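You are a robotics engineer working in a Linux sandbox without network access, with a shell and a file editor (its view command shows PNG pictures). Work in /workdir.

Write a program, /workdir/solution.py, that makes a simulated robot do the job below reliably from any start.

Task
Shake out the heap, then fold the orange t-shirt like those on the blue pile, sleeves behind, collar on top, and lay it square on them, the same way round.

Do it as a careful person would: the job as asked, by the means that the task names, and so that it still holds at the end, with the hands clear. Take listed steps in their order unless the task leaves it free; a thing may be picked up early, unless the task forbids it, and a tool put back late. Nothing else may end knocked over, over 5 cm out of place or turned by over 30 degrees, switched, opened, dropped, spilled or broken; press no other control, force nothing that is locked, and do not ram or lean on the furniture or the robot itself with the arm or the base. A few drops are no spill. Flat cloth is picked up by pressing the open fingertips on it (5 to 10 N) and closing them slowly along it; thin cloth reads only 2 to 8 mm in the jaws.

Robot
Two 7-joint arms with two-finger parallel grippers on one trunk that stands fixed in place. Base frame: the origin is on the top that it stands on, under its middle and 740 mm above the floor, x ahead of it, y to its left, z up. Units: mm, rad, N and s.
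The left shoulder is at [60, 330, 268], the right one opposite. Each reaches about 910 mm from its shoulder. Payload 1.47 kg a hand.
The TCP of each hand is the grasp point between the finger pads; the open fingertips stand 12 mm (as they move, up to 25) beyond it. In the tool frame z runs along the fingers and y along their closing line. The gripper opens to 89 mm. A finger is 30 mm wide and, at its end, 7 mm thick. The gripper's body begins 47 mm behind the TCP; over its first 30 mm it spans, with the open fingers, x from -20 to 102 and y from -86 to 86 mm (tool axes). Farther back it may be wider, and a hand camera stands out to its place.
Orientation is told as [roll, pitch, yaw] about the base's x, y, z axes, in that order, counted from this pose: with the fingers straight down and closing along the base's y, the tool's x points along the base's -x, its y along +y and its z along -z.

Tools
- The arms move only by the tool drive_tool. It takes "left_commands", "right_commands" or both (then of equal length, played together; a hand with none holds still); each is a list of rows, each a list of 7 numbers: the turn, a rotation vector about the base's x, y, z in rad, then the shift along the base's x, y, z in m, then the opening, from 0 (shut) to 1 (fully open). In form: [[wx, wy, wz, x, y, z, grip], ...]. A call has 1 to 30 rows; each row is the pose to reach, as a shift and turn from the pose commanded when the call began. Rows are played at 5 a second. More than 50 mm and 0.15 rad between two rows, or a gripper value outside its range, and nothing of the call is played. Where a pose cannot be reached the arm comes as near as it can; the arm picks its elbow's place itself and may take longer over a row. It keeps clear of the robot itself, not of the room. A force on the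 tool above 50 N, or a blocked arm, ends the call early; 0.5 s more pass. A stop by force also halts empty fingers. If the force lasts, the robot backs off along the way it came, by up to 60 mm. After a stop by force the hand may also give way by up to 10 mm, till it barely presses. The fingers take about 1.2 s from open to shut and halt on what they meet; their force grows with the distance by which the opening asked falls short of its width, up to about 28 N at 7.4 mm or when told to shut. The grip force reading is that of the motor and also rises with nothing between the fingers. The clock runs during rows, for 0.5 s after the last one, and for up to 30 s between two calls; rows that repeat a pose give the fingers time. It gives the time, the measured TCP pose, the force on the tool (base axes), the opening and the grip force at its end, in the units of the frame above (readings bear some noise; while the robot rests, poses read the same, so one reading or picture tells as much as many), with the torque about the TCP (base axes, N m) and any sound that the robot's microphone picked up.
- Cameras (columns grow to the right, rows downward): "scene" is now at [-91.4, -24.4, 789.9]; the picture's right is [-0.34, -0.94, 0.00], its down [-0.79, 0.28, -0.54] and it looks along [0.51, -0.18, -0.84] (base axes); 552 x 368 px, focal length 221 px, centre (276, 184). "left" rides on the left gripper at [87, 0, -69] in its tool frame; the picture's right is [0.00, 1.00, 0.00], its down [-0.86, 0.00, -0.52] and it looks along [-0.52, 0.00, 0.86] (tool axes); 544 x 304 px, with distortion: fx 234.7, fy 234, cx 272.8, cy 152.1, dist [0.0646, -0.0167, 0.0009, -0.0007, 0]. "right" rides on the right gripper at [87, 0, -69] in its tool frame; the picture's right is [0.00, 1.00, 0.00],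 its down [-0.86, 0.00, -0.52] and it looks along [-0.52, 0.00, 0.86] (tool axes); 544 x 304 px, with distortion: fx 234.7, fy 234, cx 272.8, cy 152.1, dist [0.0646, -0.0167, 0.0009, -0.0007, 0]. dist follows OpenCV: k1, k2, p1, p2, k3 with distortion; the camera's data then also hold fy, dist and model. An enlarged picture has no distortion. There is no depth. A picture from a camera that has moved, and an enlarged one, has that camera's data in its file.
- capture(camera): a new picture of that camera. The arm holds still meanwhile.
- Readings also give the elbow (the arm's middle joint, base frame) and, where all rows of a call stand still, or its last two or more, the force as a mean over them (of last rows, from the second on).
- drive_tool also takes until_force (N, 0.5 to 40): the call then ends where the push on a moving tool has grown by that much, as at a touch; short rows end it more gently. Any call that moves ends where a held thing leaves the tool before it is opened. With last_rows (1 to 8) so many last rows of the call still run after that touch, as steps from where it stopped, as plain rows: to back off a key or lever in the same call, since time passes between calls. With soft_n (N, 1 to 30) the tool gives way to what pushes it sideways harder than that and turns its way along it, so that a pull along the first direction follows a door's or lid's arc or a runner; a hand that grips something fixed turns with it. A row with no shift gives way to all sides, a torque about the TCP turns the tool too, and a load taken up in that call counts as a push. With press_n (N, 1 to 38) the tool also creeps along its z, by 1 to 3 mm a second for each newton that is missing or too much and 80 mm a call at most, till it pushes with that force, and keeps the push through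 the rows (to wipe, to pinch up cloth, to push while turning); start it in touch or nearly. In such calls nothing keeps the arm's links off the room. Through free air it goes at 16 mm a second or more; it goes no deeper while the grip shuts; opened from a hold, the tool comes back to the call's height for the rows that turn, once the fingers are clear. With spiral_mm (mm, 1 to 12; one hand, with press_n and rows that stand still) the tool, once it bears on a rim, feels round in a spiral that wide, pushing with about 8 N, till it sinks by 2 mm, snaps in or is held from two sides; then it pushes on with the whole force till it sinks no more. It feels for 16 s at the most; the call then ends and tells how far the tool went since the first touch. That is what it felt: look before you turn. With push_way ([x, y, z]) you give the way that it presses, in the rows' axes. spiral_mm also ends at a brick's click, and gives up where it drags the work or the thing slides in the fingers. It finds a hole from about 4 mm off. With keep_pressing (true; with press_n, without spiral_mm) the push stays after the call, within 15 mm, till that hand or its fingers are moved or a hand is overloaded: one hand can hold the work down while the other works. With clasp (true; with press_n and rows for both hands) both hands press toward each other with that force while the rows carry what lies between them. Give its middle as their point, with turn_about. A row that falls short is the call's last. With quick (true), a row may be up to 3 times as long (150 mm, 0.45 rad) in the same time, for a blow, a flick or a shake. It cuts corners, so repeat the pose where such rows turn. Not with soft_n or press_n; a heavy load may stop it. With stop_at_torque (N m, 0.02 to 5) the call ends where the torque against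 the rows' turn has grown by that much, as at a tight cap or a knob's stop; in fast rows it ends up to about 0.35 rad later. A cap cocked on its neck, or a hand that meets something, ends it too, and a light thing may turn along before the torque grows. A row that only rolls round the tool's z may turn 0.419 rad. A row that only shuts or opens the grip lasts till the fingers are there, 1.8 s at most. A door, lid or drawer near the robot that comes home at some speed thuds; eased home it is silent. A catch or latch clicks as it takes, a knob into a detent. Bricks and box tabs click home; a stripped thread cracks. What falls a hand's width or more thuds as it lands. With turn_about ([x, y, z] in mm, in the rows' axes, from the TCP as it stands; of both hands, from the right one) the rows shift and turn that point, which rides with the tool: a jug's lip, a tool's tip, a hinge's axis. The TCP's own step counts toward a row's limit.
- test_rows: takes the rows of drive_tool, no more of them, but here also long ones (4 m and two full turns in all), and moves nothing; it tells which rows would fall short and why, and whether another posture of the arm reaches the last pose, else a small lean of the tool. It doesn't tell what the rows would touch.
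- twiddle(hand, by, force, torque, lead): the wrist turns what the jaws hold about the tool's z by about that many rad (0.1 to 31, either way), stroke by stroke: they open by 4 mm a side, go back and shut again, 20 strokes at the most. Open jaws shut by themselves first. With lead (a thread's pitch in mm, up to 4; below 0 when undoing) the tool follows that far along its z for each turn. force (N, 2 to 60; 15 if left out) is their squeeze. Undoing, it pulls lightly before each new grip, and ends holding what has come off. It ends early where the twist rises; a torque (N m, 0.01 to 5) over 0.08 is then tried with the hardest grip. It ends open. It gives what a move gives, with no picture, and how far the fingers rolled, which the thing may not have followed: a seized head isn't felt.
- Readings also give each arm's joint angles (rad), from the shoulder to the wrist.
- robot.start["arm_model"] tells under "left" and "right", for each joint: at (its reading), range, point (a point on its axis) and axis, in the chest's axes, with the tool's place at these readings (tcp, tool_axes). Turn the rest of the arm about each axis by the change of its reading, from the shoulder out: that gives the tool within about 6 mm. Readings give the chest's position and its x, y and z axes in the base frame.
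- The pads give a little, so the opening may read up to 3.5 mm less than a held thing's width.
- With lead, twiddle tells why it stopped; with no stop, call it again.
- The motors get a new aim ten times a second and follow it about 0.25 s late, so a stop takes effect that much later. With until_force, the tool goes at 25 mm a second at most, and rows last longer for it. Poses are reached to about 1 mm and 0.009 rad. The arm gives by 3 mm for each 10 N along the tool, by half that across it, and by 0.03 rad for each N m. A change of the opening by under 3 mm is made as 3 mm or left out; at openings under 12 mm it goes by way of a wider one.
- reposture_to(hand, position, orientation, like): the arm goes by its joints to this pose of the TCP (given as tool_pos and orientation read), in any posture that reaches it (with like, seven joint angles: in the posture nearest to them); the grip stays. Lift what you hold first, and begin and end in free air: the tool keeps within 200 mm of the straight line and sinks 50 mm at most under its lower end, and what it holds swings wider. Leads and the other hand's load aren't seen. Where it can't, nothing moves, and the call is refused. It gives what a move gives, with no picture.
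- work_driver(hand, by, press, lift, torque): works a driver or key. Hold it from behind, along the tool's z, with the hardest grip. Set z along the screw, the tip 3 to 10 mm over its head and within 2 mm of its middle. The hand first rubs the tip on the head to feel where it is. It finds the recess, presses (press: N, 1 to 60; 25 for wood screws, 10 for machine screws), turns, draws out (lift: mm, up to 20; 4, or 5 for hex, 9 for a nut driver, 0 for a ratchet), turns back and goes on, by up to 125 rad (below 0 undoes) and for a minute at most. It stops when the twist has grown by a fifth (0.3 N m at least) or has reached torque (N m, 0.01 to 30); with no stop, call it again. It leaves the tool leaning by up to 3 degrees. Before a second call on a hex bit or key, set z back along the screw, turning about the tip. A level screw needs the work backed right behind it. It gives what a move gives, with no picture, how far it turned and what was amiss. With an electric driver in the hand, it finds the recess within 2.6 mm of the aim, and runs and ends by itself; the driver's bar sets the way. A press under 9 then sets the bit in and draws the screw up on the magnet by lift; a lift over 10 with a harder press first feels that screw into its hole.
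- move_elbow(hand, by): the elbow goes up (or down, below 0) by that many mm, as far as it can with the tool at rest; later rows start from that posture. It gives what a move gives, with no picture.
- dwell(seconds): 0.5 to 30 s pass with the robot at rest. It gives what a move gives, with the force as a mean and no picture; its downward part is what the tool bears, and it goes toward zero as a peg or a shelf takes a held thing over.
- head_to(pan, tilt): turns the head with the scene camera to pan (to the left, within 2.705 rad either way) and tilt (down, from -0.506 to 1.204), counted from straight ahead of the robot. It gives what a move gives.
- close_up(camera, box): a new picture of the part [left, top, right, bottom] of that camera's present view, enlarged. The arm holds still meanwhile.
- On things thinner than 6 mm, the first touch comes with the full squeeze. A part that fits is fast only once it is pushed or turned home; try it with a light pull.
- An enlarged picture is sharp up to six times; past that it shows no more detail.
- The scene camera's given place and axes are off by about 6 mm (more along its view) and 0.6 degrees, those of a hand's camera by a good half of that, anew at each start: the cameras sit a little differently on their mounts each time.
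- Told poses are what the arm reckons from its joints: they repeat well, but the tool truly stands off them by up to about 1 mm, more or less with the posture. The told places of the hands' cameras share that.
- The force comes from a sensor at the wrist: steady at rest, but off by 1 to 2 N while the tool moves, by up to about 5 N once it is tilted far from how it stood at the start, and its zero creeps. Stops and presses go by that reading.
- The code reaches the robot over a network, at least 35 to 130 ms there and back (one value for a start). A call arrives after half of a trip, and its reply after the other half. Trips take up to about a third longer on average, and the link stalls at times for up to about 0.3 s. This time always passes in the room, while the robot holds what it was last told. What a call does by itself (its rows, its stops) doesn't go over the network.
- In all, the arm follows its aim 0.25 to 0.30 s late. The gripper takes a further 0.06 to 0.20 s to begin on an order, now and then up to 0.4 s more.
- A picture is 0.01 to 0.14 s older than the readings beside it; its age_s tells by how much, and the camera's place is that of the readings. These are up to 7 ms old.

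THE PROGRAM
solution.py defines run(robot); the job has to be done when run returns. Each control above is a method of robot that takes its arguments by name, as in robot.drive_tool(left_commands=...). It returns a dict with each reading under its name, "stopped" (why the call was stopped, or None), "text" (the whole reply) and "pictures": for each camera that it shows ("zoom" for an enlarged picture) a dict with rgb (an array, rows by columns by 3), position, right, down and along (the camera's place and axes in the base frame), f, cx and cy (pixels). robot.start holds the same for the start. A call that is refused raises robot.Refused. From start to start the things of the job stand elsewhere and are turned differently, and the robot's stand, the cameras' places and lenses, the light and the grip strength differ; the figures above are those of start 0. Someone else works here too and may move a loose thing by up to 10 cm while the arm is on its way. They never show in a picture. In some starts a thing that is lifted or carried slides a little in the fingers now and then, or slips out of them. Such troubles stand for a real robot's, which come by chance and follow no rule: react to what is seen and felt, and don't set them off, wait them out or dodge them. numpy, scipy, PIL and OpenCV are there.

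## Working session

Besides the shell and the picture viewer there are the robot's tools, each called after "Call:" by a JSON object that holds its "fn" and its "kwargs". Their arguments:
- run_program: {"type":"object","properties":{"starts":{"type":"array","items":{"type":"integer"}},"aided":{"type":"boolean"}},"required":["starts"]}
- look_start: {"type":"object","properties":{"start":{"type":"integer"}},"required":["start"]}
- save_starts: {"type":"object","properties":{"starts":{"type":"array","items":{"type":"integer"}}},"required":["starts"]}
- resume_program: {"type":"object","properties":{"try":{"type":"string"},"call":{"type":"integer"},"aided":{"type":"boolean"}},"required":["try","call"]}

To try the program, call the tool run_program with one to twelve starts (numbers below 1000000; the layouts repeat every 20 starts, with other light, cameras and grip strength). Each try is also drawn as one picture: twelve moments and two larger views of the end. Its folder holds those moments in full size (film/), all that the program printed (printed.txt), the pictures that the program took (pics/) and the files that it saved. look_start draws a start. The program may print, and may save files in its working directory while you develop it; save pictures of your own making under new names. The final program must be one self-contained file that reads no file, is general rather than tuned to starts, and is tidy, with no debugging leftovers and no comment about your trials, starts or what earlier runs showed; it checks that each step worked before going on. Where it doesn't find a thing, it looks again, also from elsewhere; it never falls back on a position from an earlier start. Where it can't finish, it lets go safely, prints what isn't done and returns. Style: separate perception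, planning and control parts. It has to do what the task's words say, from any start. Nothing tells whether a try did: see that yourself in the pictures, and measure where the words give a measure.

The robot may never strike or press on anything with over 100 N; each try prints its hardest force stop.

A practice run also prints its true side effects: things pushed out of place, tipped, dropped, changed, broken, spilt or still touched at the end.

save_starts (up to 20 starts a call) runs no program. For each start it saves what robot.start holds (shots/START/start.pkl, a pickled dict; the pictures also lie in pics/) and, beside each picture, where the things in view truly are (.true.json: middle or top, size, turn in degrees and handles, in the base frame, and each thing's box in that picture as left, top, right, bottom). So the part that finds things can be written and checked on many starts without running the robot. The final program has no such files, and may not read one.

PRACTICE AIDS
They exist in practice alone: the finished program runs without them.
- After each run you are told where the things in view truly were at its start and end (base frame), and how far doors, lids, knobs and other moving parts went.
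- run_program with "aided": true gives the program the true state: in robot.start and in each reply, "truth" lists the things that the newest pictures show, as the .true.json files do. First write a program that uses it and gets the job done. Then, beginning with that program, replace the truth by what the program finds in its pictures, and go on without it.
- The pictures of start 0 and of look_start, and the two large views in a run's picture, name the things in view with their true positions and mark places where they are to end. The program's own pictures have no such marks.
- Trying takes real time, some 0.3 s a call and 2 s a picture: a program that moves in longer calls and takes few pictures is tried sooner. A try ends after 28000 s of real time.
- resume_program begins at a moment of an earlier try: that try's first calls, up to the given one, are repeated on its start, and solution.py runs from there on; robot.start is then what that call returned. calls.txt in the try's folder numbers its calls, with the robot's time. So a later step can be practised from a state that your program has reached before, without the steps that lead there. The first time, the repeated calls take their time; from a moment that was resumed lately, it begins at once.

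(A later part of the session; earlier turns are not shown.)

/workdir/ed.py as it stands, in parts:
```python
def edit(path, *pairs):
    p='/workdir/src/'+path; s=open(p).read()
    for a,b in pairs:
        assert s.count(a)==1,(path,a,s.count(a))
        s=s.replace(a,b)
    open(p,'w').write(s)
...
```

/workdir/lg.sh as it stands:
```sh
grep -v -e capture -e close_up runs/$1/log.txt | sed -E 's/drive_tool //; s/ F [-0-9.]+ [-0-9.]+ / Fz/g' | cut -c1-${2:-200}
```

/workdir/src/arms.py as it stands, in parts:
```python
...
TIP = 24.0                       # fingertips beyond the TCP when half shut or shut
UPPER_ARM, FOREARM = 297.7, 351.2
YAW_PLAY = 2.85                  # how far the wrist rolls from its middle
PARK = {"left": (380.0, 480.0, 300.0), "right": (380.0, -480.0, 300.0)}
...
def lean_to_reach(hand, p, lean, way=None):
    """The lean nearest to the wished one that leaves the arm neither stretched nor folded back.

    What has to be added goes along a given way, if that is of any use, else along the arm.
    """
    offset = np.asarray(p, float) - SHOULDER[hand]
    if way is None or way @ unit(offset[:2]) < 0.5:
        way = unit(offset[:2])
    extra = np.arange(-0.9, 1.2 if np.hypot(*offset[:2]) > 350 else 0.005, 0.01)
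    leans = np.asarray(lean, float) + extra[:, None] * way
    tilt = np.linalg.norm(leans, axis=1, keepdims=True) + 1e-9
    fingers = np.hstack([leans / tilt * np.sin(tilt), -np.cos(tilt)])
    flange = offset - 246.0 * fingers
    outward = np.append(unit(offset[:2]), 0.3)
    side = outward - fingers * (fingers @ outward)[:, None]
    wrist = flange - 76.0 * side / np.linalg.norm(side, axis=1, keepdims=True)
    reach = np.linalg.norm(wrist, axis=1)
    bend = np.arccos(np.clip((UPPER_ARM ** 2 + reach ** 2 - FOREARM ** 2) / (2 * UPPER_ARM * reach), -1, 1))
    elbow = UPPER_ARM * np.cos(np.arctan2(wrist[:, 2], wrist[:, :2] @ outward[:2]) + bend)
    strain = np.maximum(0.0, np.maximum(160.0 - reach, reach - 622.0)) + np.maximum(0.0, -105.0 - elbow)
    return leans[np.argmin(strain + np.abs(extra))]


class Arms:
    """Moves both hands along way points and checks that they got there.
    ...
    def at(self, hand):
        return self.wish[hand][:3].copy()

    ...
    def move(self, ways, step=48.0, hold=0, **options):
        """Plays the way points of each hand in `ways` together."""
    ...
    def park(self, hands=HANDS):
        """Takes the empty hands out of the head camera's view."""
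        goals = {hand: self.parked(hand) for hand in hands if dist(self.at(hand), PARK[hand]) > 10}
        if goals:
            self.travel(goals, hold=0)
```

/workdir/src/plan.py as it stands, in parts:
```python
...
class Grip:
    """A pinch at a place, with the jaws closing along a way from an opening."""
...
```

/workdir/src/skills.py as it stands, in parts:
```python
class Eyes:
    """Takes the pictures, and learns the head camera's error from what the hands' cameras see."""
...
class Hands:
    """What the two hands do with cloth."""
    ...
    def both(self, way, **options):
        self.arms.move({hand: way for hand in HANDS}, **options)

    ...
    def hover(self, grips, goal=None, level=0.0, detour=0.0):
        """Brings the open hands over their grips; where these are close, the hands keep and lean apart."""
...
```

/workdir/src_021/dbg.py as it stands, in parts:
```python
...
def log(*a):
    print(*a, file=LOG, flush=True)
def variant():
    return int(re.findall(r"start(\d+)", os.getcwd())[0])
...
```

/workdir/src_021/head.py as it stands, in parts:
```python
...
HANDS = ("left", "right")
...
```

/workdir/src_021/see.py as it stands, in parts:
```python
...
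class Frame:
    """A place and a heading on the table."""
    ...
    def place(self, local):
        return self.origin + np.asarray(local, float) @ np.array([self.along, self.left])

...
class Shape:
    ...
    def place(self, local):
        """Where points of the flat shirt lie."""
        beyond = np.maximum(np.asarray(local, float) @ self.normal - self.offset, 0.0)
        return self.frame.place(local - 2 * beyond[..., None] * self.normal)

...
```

View /workdir/s.png

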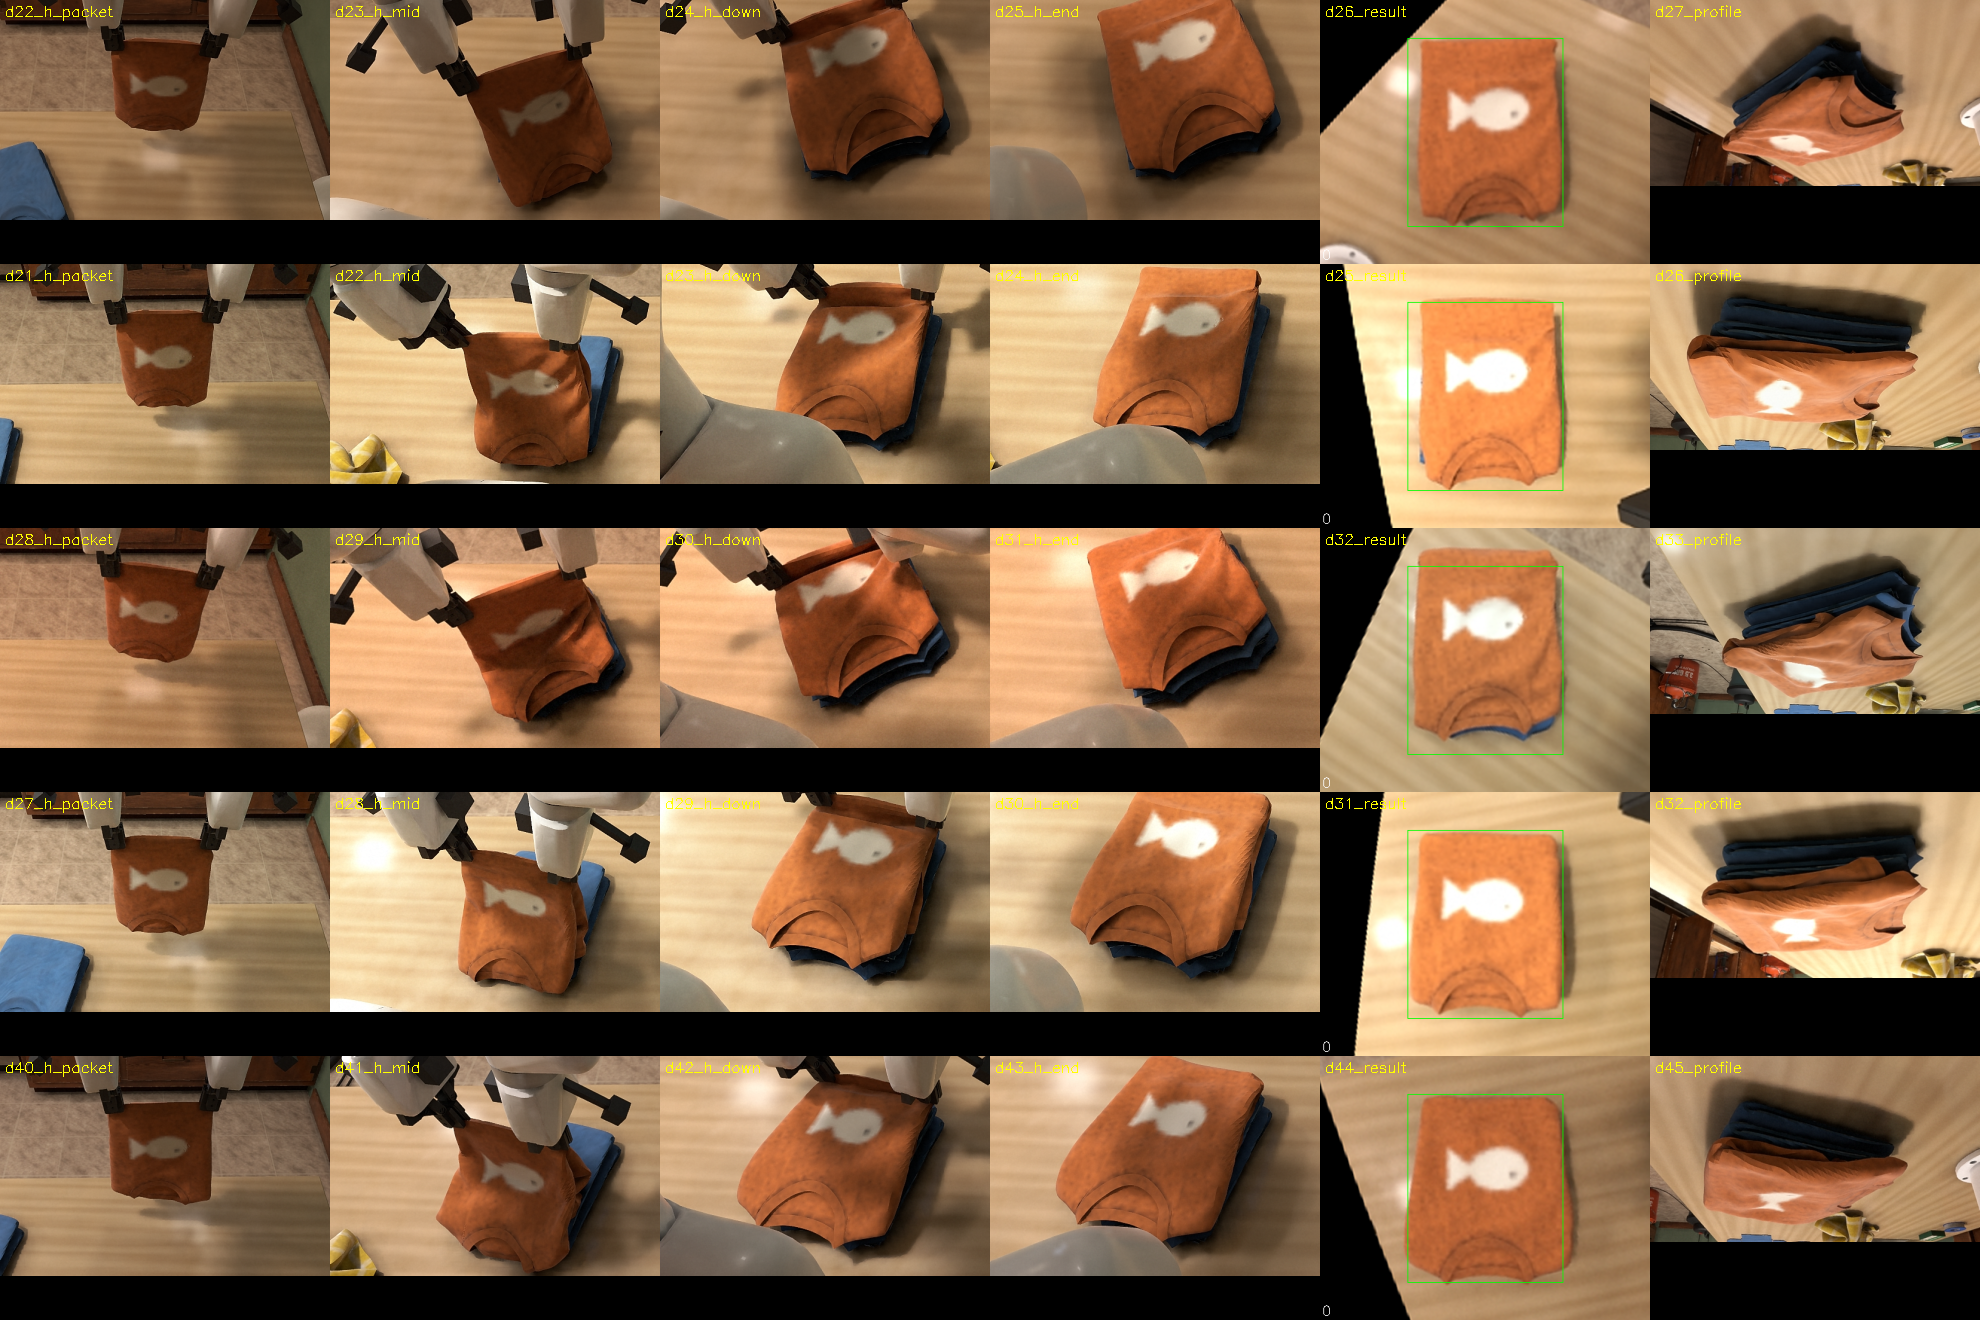

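```bash
cd /workdir && cp -r src src_023 && cat src/x_common.py src/x_reach.py build.py ed.py
```

```text
def project(pic,P):
    d=np.asarray(P,float)-pic["position"]
    z=np.maximum(d@pic["along"],1e-3); x=d@pic["right"]/z; y=d@pic["down"]/z
    if pic.get("dist") is not None:
        k1,k2,p1,p2,k3=pic["dist"]; r2=np.minimum(x*x+y*y,2.5); a=1+k1*r2+k2*r2**2+k3*r2**3
        x,y=x*a+2*p1*x*y+p2*(r2+2*x*x), y*a+p1*(r2+2*y*y)+2*p2*x*y
    return np.stack([pic["cx"]+pic["f"]*x,pic["cy"]+pic.get("fy",pic["f"])*y],-1)
def box_of(pic,pts):
    uv=project(pic,pts); h,w=pic["rgb"].shape[:2]
    return [int(v) for v in (max(0,uv[:,0].min()),max(0,uv[:,1].min()),min(w,uv[:,0].max()),min(h,uv[:,1].max()))]
AREA=[(120,-400,0),(610,-400,0),(120,250,0),(610,250,0)]
def snap(a,cam): return a.call("capture",camera=cam)["pictures"][cam]
def head(a,pan=0.,tilt=0.9):
    a.call("head_to",pan=pan,tilt=tilt); a.scene=snap(a,"scene")
def view(a,pts): return a.call("close_up",camera="scene",box=box_of(a.scene,pts))["pictures"]["zoom"]
def around(c,r,z0=0,z1=0): return [(c[0]+i*r,c[1]+j*r,z) for i in(-1,1) for j in(-1,1) for z in(z0,z1)]
def overhead(hand,c,z,yaw=None,tilt=0.37):
    yaw=middle_yaw(hand,c) if yaw is None else yaw
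    d=heading(yaw+PI)
    return dict(p=(*(np.array(c[:2])-d*(87*np.cos(tilt)-69*np.sin(tilt))),z-87*np.sin(tilt)-69*np.cos(tilt)),yaw=yaw,lean=d*tilt,w=88.8)
def yaw_for(h,p,close,pref=None):
    nat=middle_yaw(h,p); pref=nat if pref is None else pref
    y=angle_of(close)-PI/2
    return min([y+k*PI for k in range(-3,5) if abs(y+k*PI-nat)<2.75],key=lambda a:abs(a-pref))
P = {}
def run(robot):
    arms = Arms(robot); eyes = Eyes(arms); hands = Hands(arms, eyes)
    mode = variant() // 20 % 6
    x = (172, 200, 228)[mode % 3]
    for y in (0, -45, -90):
        arms.park()
        grips = [Grip((x, y + s * 78), np.array([1.0, 0]), 42) for s in (1, -1)]
        log("CASE", x, y)
        try:
            yaws = yaws_for(grips, Frame((530, y), 0))
            goals = {hand: dict(p=(*(grip.place + (0, sign * 15)), 130), yaw=yaw, lean=(0, -sign * 0.1 * (mode // 3)), w=grip.opening)
                     for hand, grip, yaw, sign in zip(HANDS, grips, yaws, (1, -1))}
            arms.travel(goals, hold=2)
            arms.move({h: [dict(p=(*g.place, 70)), dict(z=40)] for h, g in zip(HANDS, grips)}, hold=2)
            arms.move({h: [dict(p=arms.at(h) + (o, 0, u)) for o, u in arc(170, 0.1)[:2]] for h in HANDS})
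        except (Trouble, robot.Refused) as e:
            log("  TROUBLE", e)
        arms.move({h: [dict(z=230)] for h in HANDS})
    arms.park()
import sys
parts=sys.argv[1:]
open('/workdir/solution.py','w').write("\n".join(open(f'/workdir/src/{p}.py').read() for p in parts))
def edit(path, *pairs):
    p='/workdir/src/'+path; s=open(p).read()
    for a,b in pairs:
        assert s.count(a)==1,(path,a,s.count(a))
        s=s.replace(a,b)
    open(p,'w').write(s)
def between(path,a,b=None):
    s=open('/workdir/src/'+path).read(); i=s.index(a); j=s.index(b,i) if b else len(s); return s[i:j]
```

```bash
cd /workdir && cat > src/x_slide.py <<'E'
P = {}
_ltr = lean_to_reach
def run(robot):
    arms = Arms(robot); eyes = Eyes(arms); hands = Hands(arms, eyes)
    mode = variant() // 20 % 6
    global LEAST
    LEAST = (160.0, 185.0, 210.0)[mode // 2]
    for y in (-20, -60, -110, -160):
        arms.park()
        frame, goal = Frame((200, y), 0.0), Frame((155, y), 0.0)
        places = [(45, 120), (45, -120)]
        log("CASE", LEAST, mode % 2, y)
        try:
            hands.hover([Grip(p, frame.left if mode % 2 else frame.along, 30) for p in frame.place(places)])
            hands.both([dict(z=70), dict(z=TIP + 16), dict(z=TIP + 6)], step=60)
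            arms.move({hand: [dict(n=3), dict(p=place)] for hand, place in zip(HANDS, goal.place(places))}, step=20, press_n=4)
            log("  MISS", [(arms.at(h)[:2] - p).round().tolist() for h, p in zip(HANDS, goal.place(places))], [arms.pose[h][4:6].round(2).tolist() for h in HANDS])
        except (Trouble, robot.Refused) as e:
            log("  TROUBLE", e)
        arms.move({h: [dict(z=200)] for h in HANDS})
    arms.park()
E
python3 - <<'E'
from ed import edit
edit('arms.py',("np.maximum(160.0 - reach,","np.maximum(LEAST - reach,"),("YAW_PLAY = 2.85 ","LEAST = 160.0\nYAW_PLAY = 2.85 "))
E
python3 build.py head dbg see plan arms skills x_slide
```

```text
(no output)
```

Call:
{"fn": "run_program", "kwargs": {"starts": [8,28,48,68,88,108], "aided": true}}

```text
start 8: the program ran to its end; ended at 77 s after 39 calls; force stops 0; side effects: none; picture: runs/024_start8/film.png
truly, at the start (base frame, mm): orange t-shirt middle [392.0, -119.0, 32.0], its own corners (two of the hem, then the upper outer ends) [[471.0, -115.0, 1.0], [399.0, -124.0, 1.0], [343.0, -21.0, 1.0], [447.0, -196.0, 1.0]], the middle of its top edge [308.0, -97.0, 5.0], 20% lying open
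truly, at the end (base frame, mm): orange t-shirt middle [392.0, -119.0, 32.0], its own corners (two of the hem, then the upper outer ends) [[471.0, -115.0, 1.0], [399.0, -124.0, 1.0], [343.0, -21.0, 1.0], [447.0, -196.0, 1.0]], the middle of its top edge [308.0, -97.0, 5.0], 20% lying open; folded blue t-shirt middle [355.0, 379.0, 31.0], turned 88.0 degrees; folded blue t-shirt middle [345.0, 378.0, 10.0], turned 85.0 degrees

start 28: the program ran to its end; ended at 79 s after 39 calls; force stops 0; side effects: none; picture: runs/024_start28/film.png
truly, at the start (base frame, mm): orange t-shirt middle [392.0, -119.0, 32.0], its own corners (two of the hem, then the upper outer ends) [[471.0, -115.0, 1.0], [399.0, -124.0, 1.0], [343.0, -21.0, 1.0], [447.0, -196.0, 1.0]], the middle of its top edge [308.0, -97.0, 5.0], 20% lying open
truly, at the end (base frame, mm): orange t-shirt middle [392.0, -119.0, 32.0], its own corners (two of the hem, then the upper outer ends) [[471.0, -115.0, 1.0], [399.0, -124.0, 1.0], [343.0, -21.0, 1.0], [447.0, -196.0, 1.0]], the middle of its top edge [308.0, -97.0, 5.0], 20% lying open; folded blue t-shirt middle [355.0, 379.0, 31.0], turned 88.0 degrees; folded blue t-shirt middle [345.0, 378.0, 10.0], turned 85.0 degrees; yellow dish towel middle [181.0, 691.0, 29.0], its own corners [[67.0, 745.0, 6.0], [165.0, 699.0, 1.0], [259.0, 643.0, 1.0], [150.0, 630.0, 1.0]], 16% lying open

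start 48: the program ran to its end; ended at 70 s after 39 calls; force stops 0; side effects: none; picture: runs/024_start48/film.png
truly, at the start (base frame, mm): orange t-shirt middle [392.0, -119.0, 32.0], its own corners (two of the hem, then the upper outer ends) [[471.0, -115.0, 1.0], [399.0, -124.0, 1.0], [343.0, -21.0, 1.0], [447.0, -196.0, 1.0]], the middle of its top edge [308.0, -97.0, 5.0], 20% lying open
truly, at the end (base frame, mm): orange t-shirt middle [392.0, -119.0, 32.0], its own corners (two of the hem, then the upper outer ends) [[471.0, -115.0, 1.0], [399.0, -124.0, 1.0], [343.0, -21.0, 1.0], [447.0, -196.0, 1.0]], the middle of its top edge [308.0, -97.0, 5.0], 20% lying open; folded blue t-shirt middle [355.0, 379.0, 31.0], turned 88.0 degrees; folded blue t-shirt middle [345.0, 378.0, 10.0], turned 85.0 degrees; yellow dish towel middle [180.0, 691.0, 29.0], its own corners [[67.0, 745.0, 6.0], [165.0, 699.0, 1.0], [259.0, 643.0, 1.0], [150.0, 630.0, 1.0]], 16% lying open

start 68: the program ran to its end; ended at 75 s after 39 calls; force stops 0; side effects: none; picture: runs/024_start68/film.png
truly, at the start (base frame, mm): orange t-shirt middle [392.0, -119.0, 32.0], its own corners (two of the hem, then the upper outer ends) [[471.0, -115.0, 1.0], [399.0, -124.0, 1.0], [343.0, -21.0, 1.0], [447.0, -196.0, 1.0]], the middle of its top edge [308.0, -97.0, 5.0], 20% lying open
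truly, at the end (base frame, mm): orange t-shirt middle [392.0, -119.0, 32.0], its own corners (two of the hem, then the upper outer ends) [[471.0, -115.0, 1.0], [399.0, -124.0, 1.0], [343.0, -21.0, 1.0], [447.0, -196.0, 1.0]], the middle of its top edge [308.0, -97.0, 5.0], 20% lying open; folded blue t-shirt middle [355.0, 379.0, 31.0], turned 88.0 degrees; folded blue t-shirt middle [345.0, 378.0, 10.0], turned 85.0 degrees; yellow dish towel middle [180.0, 691.0, 29.0], its own corners [[67.0, 745.0, 6.0], [165.0, 699.0, 1.0], [259.0, 643.0, 1.0], [150.0, 630.0, 1.0]], 16% lying open

start 88: the program ran to its end; ended at 75 s after 39 calls; force stops 0; side effects: none; picture: runs/024_start88/film.png
truly, at the start (base frame, mm): orange t-shirt middle [392.0, -119.0, 32.0], its own corners (two of the hem, then the upper outer ends) [[471.0, -115.0, 1.0], [399.0, -124.0, 1.0], [343.0, -21.0, 1.0], [447.0, -196.0, 1.0]], the middle of its top edge [308.0, -97.0, 5.0], 20% lying open
truly, at the end (base frame, mm): orange t-shirt middle [392.0, -119.0, 32.0], its own corners (two of the hem, then the upper outer ends) [[471.0, -115.0, 1.0], [399.0, -124.0, 1.0], [343.0, -21.0, 1.0], [447.0, -196.0, 1.0]], the middle of its top edge [308.0, -97.0, 5.0], 20% lying open; folded blue t-shirt middle [355.0, 379.0, 31.0], turned 88.0 degrees; folded blue t-shirt middle [345.0, 378.0, 10.0], turned 85.0 degrees; yellow dish towel middle [180.0, 691.0, 29.0], its own corners [[67.0, 745.0, 6.0], [165.0, 699.0, 1.0], [259.0, 643.0, 1.0], [150.0, 630.0, 1.0]], 16% lying open

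start 108: the program ran to its end; ended at 79 s after 39 calls; force stops 0; side effects: none; picture: runs/024_start108/film.png
truly, at the start (base frame, mm): orange t-shirt middle [392.0, -119.0, 32.0], its own corners (two of the hem, then the upper outer ends) [[471.0, -115.0, 1.0], [399.0, -124.0, 1.0], [343.0, -21.0, 1.0], [447.0, -196.0, 1.0]], the middle of its top edge [308.0, -97.0, 5.0], 20% lying open
truly, at the end (base frame, mm): orange t-shirt middle [392.0, -119.0, 31.0], its own corners (two of the hem, then the upper outer ends) [[471.0, -115.0, 1.0], [399.0, -124.0, 1.0], [343.0, -21.0, 1.0], [447.0, -196.0, 1.0]], the middle of its top edge [308.0, -97.0, 5.0], 20% lying open; folded blue t-shirt middle [355.0, 379.0, 31.0], turned 88.0 degrees; folded blue t-shirt middle [345.0, 378.0, 10.0], turned 85.0 degrees; yellow dish towel middle [180.0, 691.0, 29.0], its own corners [[67.0, 745.0, 6.0], [165.0, 699.0, 1.0], [259.0, 643.0, 1.0], [150.0, 630.0, 1.0]], 16% lying open
```

```bash
cd /workdir; for s in 8 28 48 68 88 108; do grep -B1 -E "MISS|TROUBLE" runs/024_start$s/log.txt | grep -v '^--' | sed -E 's/drive_tool //; s/ F [-0-9.]+ [-0-9.]+ / Fz/g; s/t=.*real=[0-9]+//' | cut -c1-230; grep -c REFUSED runs/024_start$s/log.txt; echo; done
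```

```text
[8]  stopped in row 6 (right hand): the arm was blocked; the commanded pose is now the measured one |l 201 99 25 Fz1.7 w29.6 q 0.1 -0.3 1.1 2.9 0.7 0.4 -1.0 |r 212 -110 38 Fz-0.4 w30.0 q 0.1 -0.5 1.1 2.9 0.9 0.5 1.9
  TROUBLE stopped in row 6 (right hand): the arm was blocked; the commanded pose is now the measured one
[17]   |l 201 60 25 Fz5.8 w30.0 q 1.0 -0.1 0.1 2.8 0.0 0.4 -0.5 |r 204 -176 28 Fz4.8 w30.4 q 0.2 -0.4 0.8 3.0 0.6 0.6 2.0
  MISS [[2.0, -1.0], [2.0, 2.0]] [[0.01, -0.0], [-0.08, -0.09]]
[26]   |l 201 9 25 Fz5.0 w29.6 q 1.1 0.1 0.1 2.7 -0.0 0.4 -0.4 |r 206 -226 31 Fz3.7 w30.0 q 0.0 -0.5 0.8 3.0 0.5 0.8 1.9
  MISS [[1.0, -1.0], [2.0, 1.0]] [[0.0, -0.0], [-0.2, -0.15]]
[35]   |l 201 -40 25 Fz4.9 w29.6 q 1.1 0.2 0.1 2.5 -0.0 0.4 -0.3 |r 208 -277 32 Fz0.5 w30.0 q -0.3 -0.5 0.8 3.0 0.5 0.9 1.6
  MISS [[1.0, -0.0], [1.0, 1.0]] [[0.0, -0.0], [-0.32, -0.12]]
0

[8]  stopped in row 6 (right hand): the arm was blocked; the commanded pose is now the measured one |l 200 100 25 Fz1.8 w29.7 q 0.1 -0.3 1.1 2.9 0.7 0.4 0.6 |r 210 -109 38 Fz-0.1 w30.0 q 0.1 -0.5 1.1 2.9 0.9 0.5 0.3
  TROUBLE stopped in row 6 (right hand): the arm was blocked; the commanded pose is now the measured one
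[17]   |l 201 60 25 Fz3.9 w29.7 q 0.8 -0.1 0.3 2.8 0.1 0.4 1.1 |r 205 -175 27 Fz6.8 w30.4 q 0.2 -0.4 0.9 3.0 0.6 0.6 0.4
  MISS [[1.0, -0.0], [3.0, 3.0]] [[0.0, 0.0], [-0.08, -0.09]]
[26]   |l 201 9 25 Fz5.0 w29.7 q 1.1 0.1 0.1 2.7 -0.0 0.4 1.2 |r 206 -225 30 Fz5.7 w30.0 q -0.0 -0.5 0.8 3.0 0.5 0.8 0.3
  MISS [[1.0, -1.0], [2.0, 2.0]] [[0.0, -0.0], [-0.2, -0.14]]
[35]   |l 201 -41 25 Fz6.7 w29.7 q 1.1 0.2 0.1 2.5 -0.0 0.4 1.2 |r 208 -276 30 Fz2.5 w30.0 q 0.3 -0.4 0.1 3.0 0.0 0.8 0.3
  MISS [[1.0, -1.0], [1.0, 1.0]] [[0.0, -0.0], [-0.32, -0.12]]
0

[8]   |l 201 99 25 Fz5.3 w30.8 q 0.1 -0.3 1.1 2.9 0.6 0.4 -1.0 |r 204 -136 27 Fz6.2 w30.4 q -0.0 -0.5 1.2 2.9 0.8 0.6 2.0
  MISS [[1.0, -1.0], [2.0, 2.0]] [[0.0, 0.0], [-0.05, -0.08]]
[17]   |l 201 60 25 Fz4.7 w30.8 q 1.0 -0.1 0.1 2.8 0.0 0.4 -0.5 |r 205 -175 29 Fz3.7 w30.0 q -0.1 -0.5 1.1 2.9 0.7 0.8 1.9
  MISS [[1.0, -0.0], [1.0, 1.0]] [[0.0, -0.0], [-0.15, -0.16]]
[26]   |l 201 10 25 Fz4.5 w30.8 q 1.0 0.1 0.1 2.7 -0.0 0.4 -0.4 |r 207 -224 32 Fz0.8 w29.6 q -0.3 -0.5 1.1 2.9 0.5 0.9 1.8
  MISS [[2.0, -0.0], [1.0, 1.0]] [[0.0, 0.0], [-0.28, -0.2]]
[35]   |l 200 -41 25 Fz4.3 w30.8 q 1.1 0.2 0.1 2.5 -0.0 0.4 -0.3 |r 212 -276 34 Fz0.8 w29.6 q -0.6 -0.4 1.0 2.9 0.4 1.0 1.6
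  MISS [[1.0, -1.0], [3.0, 1.0]] [[0.01, -0.0], [-0.41, -0.15]]
0

[8]   |l 202 99 25 Fz5.2 w29.9 q 0.1 -0.3 1.1 2.9 0.7 0.4 0.6 |r 203 -136 26 Fz5.3 w30.4 q -0.0 -0.5 1.2 2.9 0.8 0.6 0.4
  MISS [[2.0, -1.0], [2.0, 2.0]] [[0.0, -0.0], [-0.05, -0.07]]
[17]   |l 202 58 25 Fz6.0 w29.9 q 0.1 -0.1 1.0 2.8 0.2 0.4 0.9 |r 206 -175 29 Fz5.0 w30.4 q -0.0 -0.4 1.0 2.9 0.6 0.7 0.4
  MISS [[3.0, -2.0], [2.0, 1.0]] [[0.01, 0.0], [-0.15, -0.16]]
[26]   |l 201 9 25 Fz4.6 w29.9 q 1.0 0.1 0.1 2.7 -0.0 0.4 1.2 |r 208 -224 31 Fz4.1 w30.4 q -0.1 -0.4 0.9 2.9 0.4 0.8 0.3
  MISS [[1.0, -1.0], [1.0, 1.0]] [[-0.0, -0.0], [-0.28, -0.2]]
[35]   |l 200 -40 25 Fz4.3 w29.9 q 1.1 0.2 0.1 2.5 -0.0 0.4 1.2 |r 212 -276 32 Fz-0.1 w29.9 q 0.3 -0.2 0.1 2.9 0.0 0.9 0.3
  MISS [[-0.0, -1.0], [2.0, 1.0]] [[-0.0, -0.0], [-0.41, -0.14]]
0

[8]   |l 204 97 26 Fz9.7 w31.2 q 0.0 -0.3 1.1 2.9 0.5 0.5 -0.9 |r 204 -135 29 Fz4.6 w30.4 q -0.2 -0.4 1.3 2.9 0.6 0.7 2.1
  MISS [[4.0, -1.0], [1.0, 1.0]] [[-0.02, 0.05], [-0.11, -0.15]]
[17]   |l 201 59 24 Fz5.9 w30.8 q 1.0 -0.1 0.1 2.8 -0.0 0.4 -0.5 |r 206 -174 31 Fz2.3 w30.0 q -0.3 -0.4 1.2 2.8 0.5 0.9 2.0
  MISS [[1.0, -1.0], [1.0, 1.0]] [[0.01, -0.0], [-0.22, -0.23]]
[26]   |l 201 10 25 Fz5.0 w30.4 q 1.1 0.1 0.1 2.7 -0.0 0.4 -0.4 |r 211 -222 34 Fz-0.5 w29.6 q -0.5 -0.3 1.2 2.8 0.4 1.0 1.9
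  MISS [[1.0, -0.0], [2.0, 2.0]] [[0.0, -0.0], [-0.37, -0.26]]
[35]   |l 201 -40 25 Fz4.5 w30.4 q 1.1 0.2 0.1 2.5 -0.0 0.4 -0.3 |r 216 -275 35 Fz-0.3 w29.6 q -0.7 -0.3 1.1 2.8 0.3 1.0 1.7
  MISS [[1.0, -0.0], [4.0, 1.0]] [[0.0, -0.0], [-0.51, -0.18]]
0

[8]   |l 204 96 26 Fz7.2 w30.8 q -0.0 -0.3 1.2 2.9 0.5 0.5 0.6 |r 205 -135 29 Fz6.0 w30.8 q -0.2 -0.4 1.3 2.8 0.7 0.7 0.5
  MISS [[3.0, -3.0], [2.0, 2.0]] [[-0.03, 0.05], [-0.11, -0.15]]
[17]   |l 202 59 25 Fz5.9 w30.5 q 0.2 -0.1 1.0 2.8 0.2 0.4 0.9 |r 206 -174 32 Fz2.8 w30.5 q -0.2 -0.3 1.1 2.9 0.4 0.8 0.5
  MISS [[2.0, -1.0], [1.0, 1.0]] [[0.0, -0.0], [-0.21, -0.23]]
[26]   |l 201 9 25 Fz4.6 w30.5 q 1.0 0.1 0.1 2.7 -0.0 0.4 1.2 |r 210 -223 33 Fz-0.3 w30.5 q -0.2 -0.2 0.9 2.9 0.2 0.9 0.4
  MISS [[1.0, -1.0], [2.0, 1.0]] [[0.0, 0.0], [-0.36, -0.26]]
[35]   |l 201 -41 25 Fz6.1 w30.5 q 1.1 0.2 0.1 2.5 -0.1 0.4 1.2 |r 215 -274 34 Fz0.1 w30.5 q 0.3 -0.1 0.1 2.8 0.0 1.0 0.3
  MISS [[1.0, -1.0], [4.0, 2.0]] [[0.0, 0.0], [-0.51, -0.18]]
0
```

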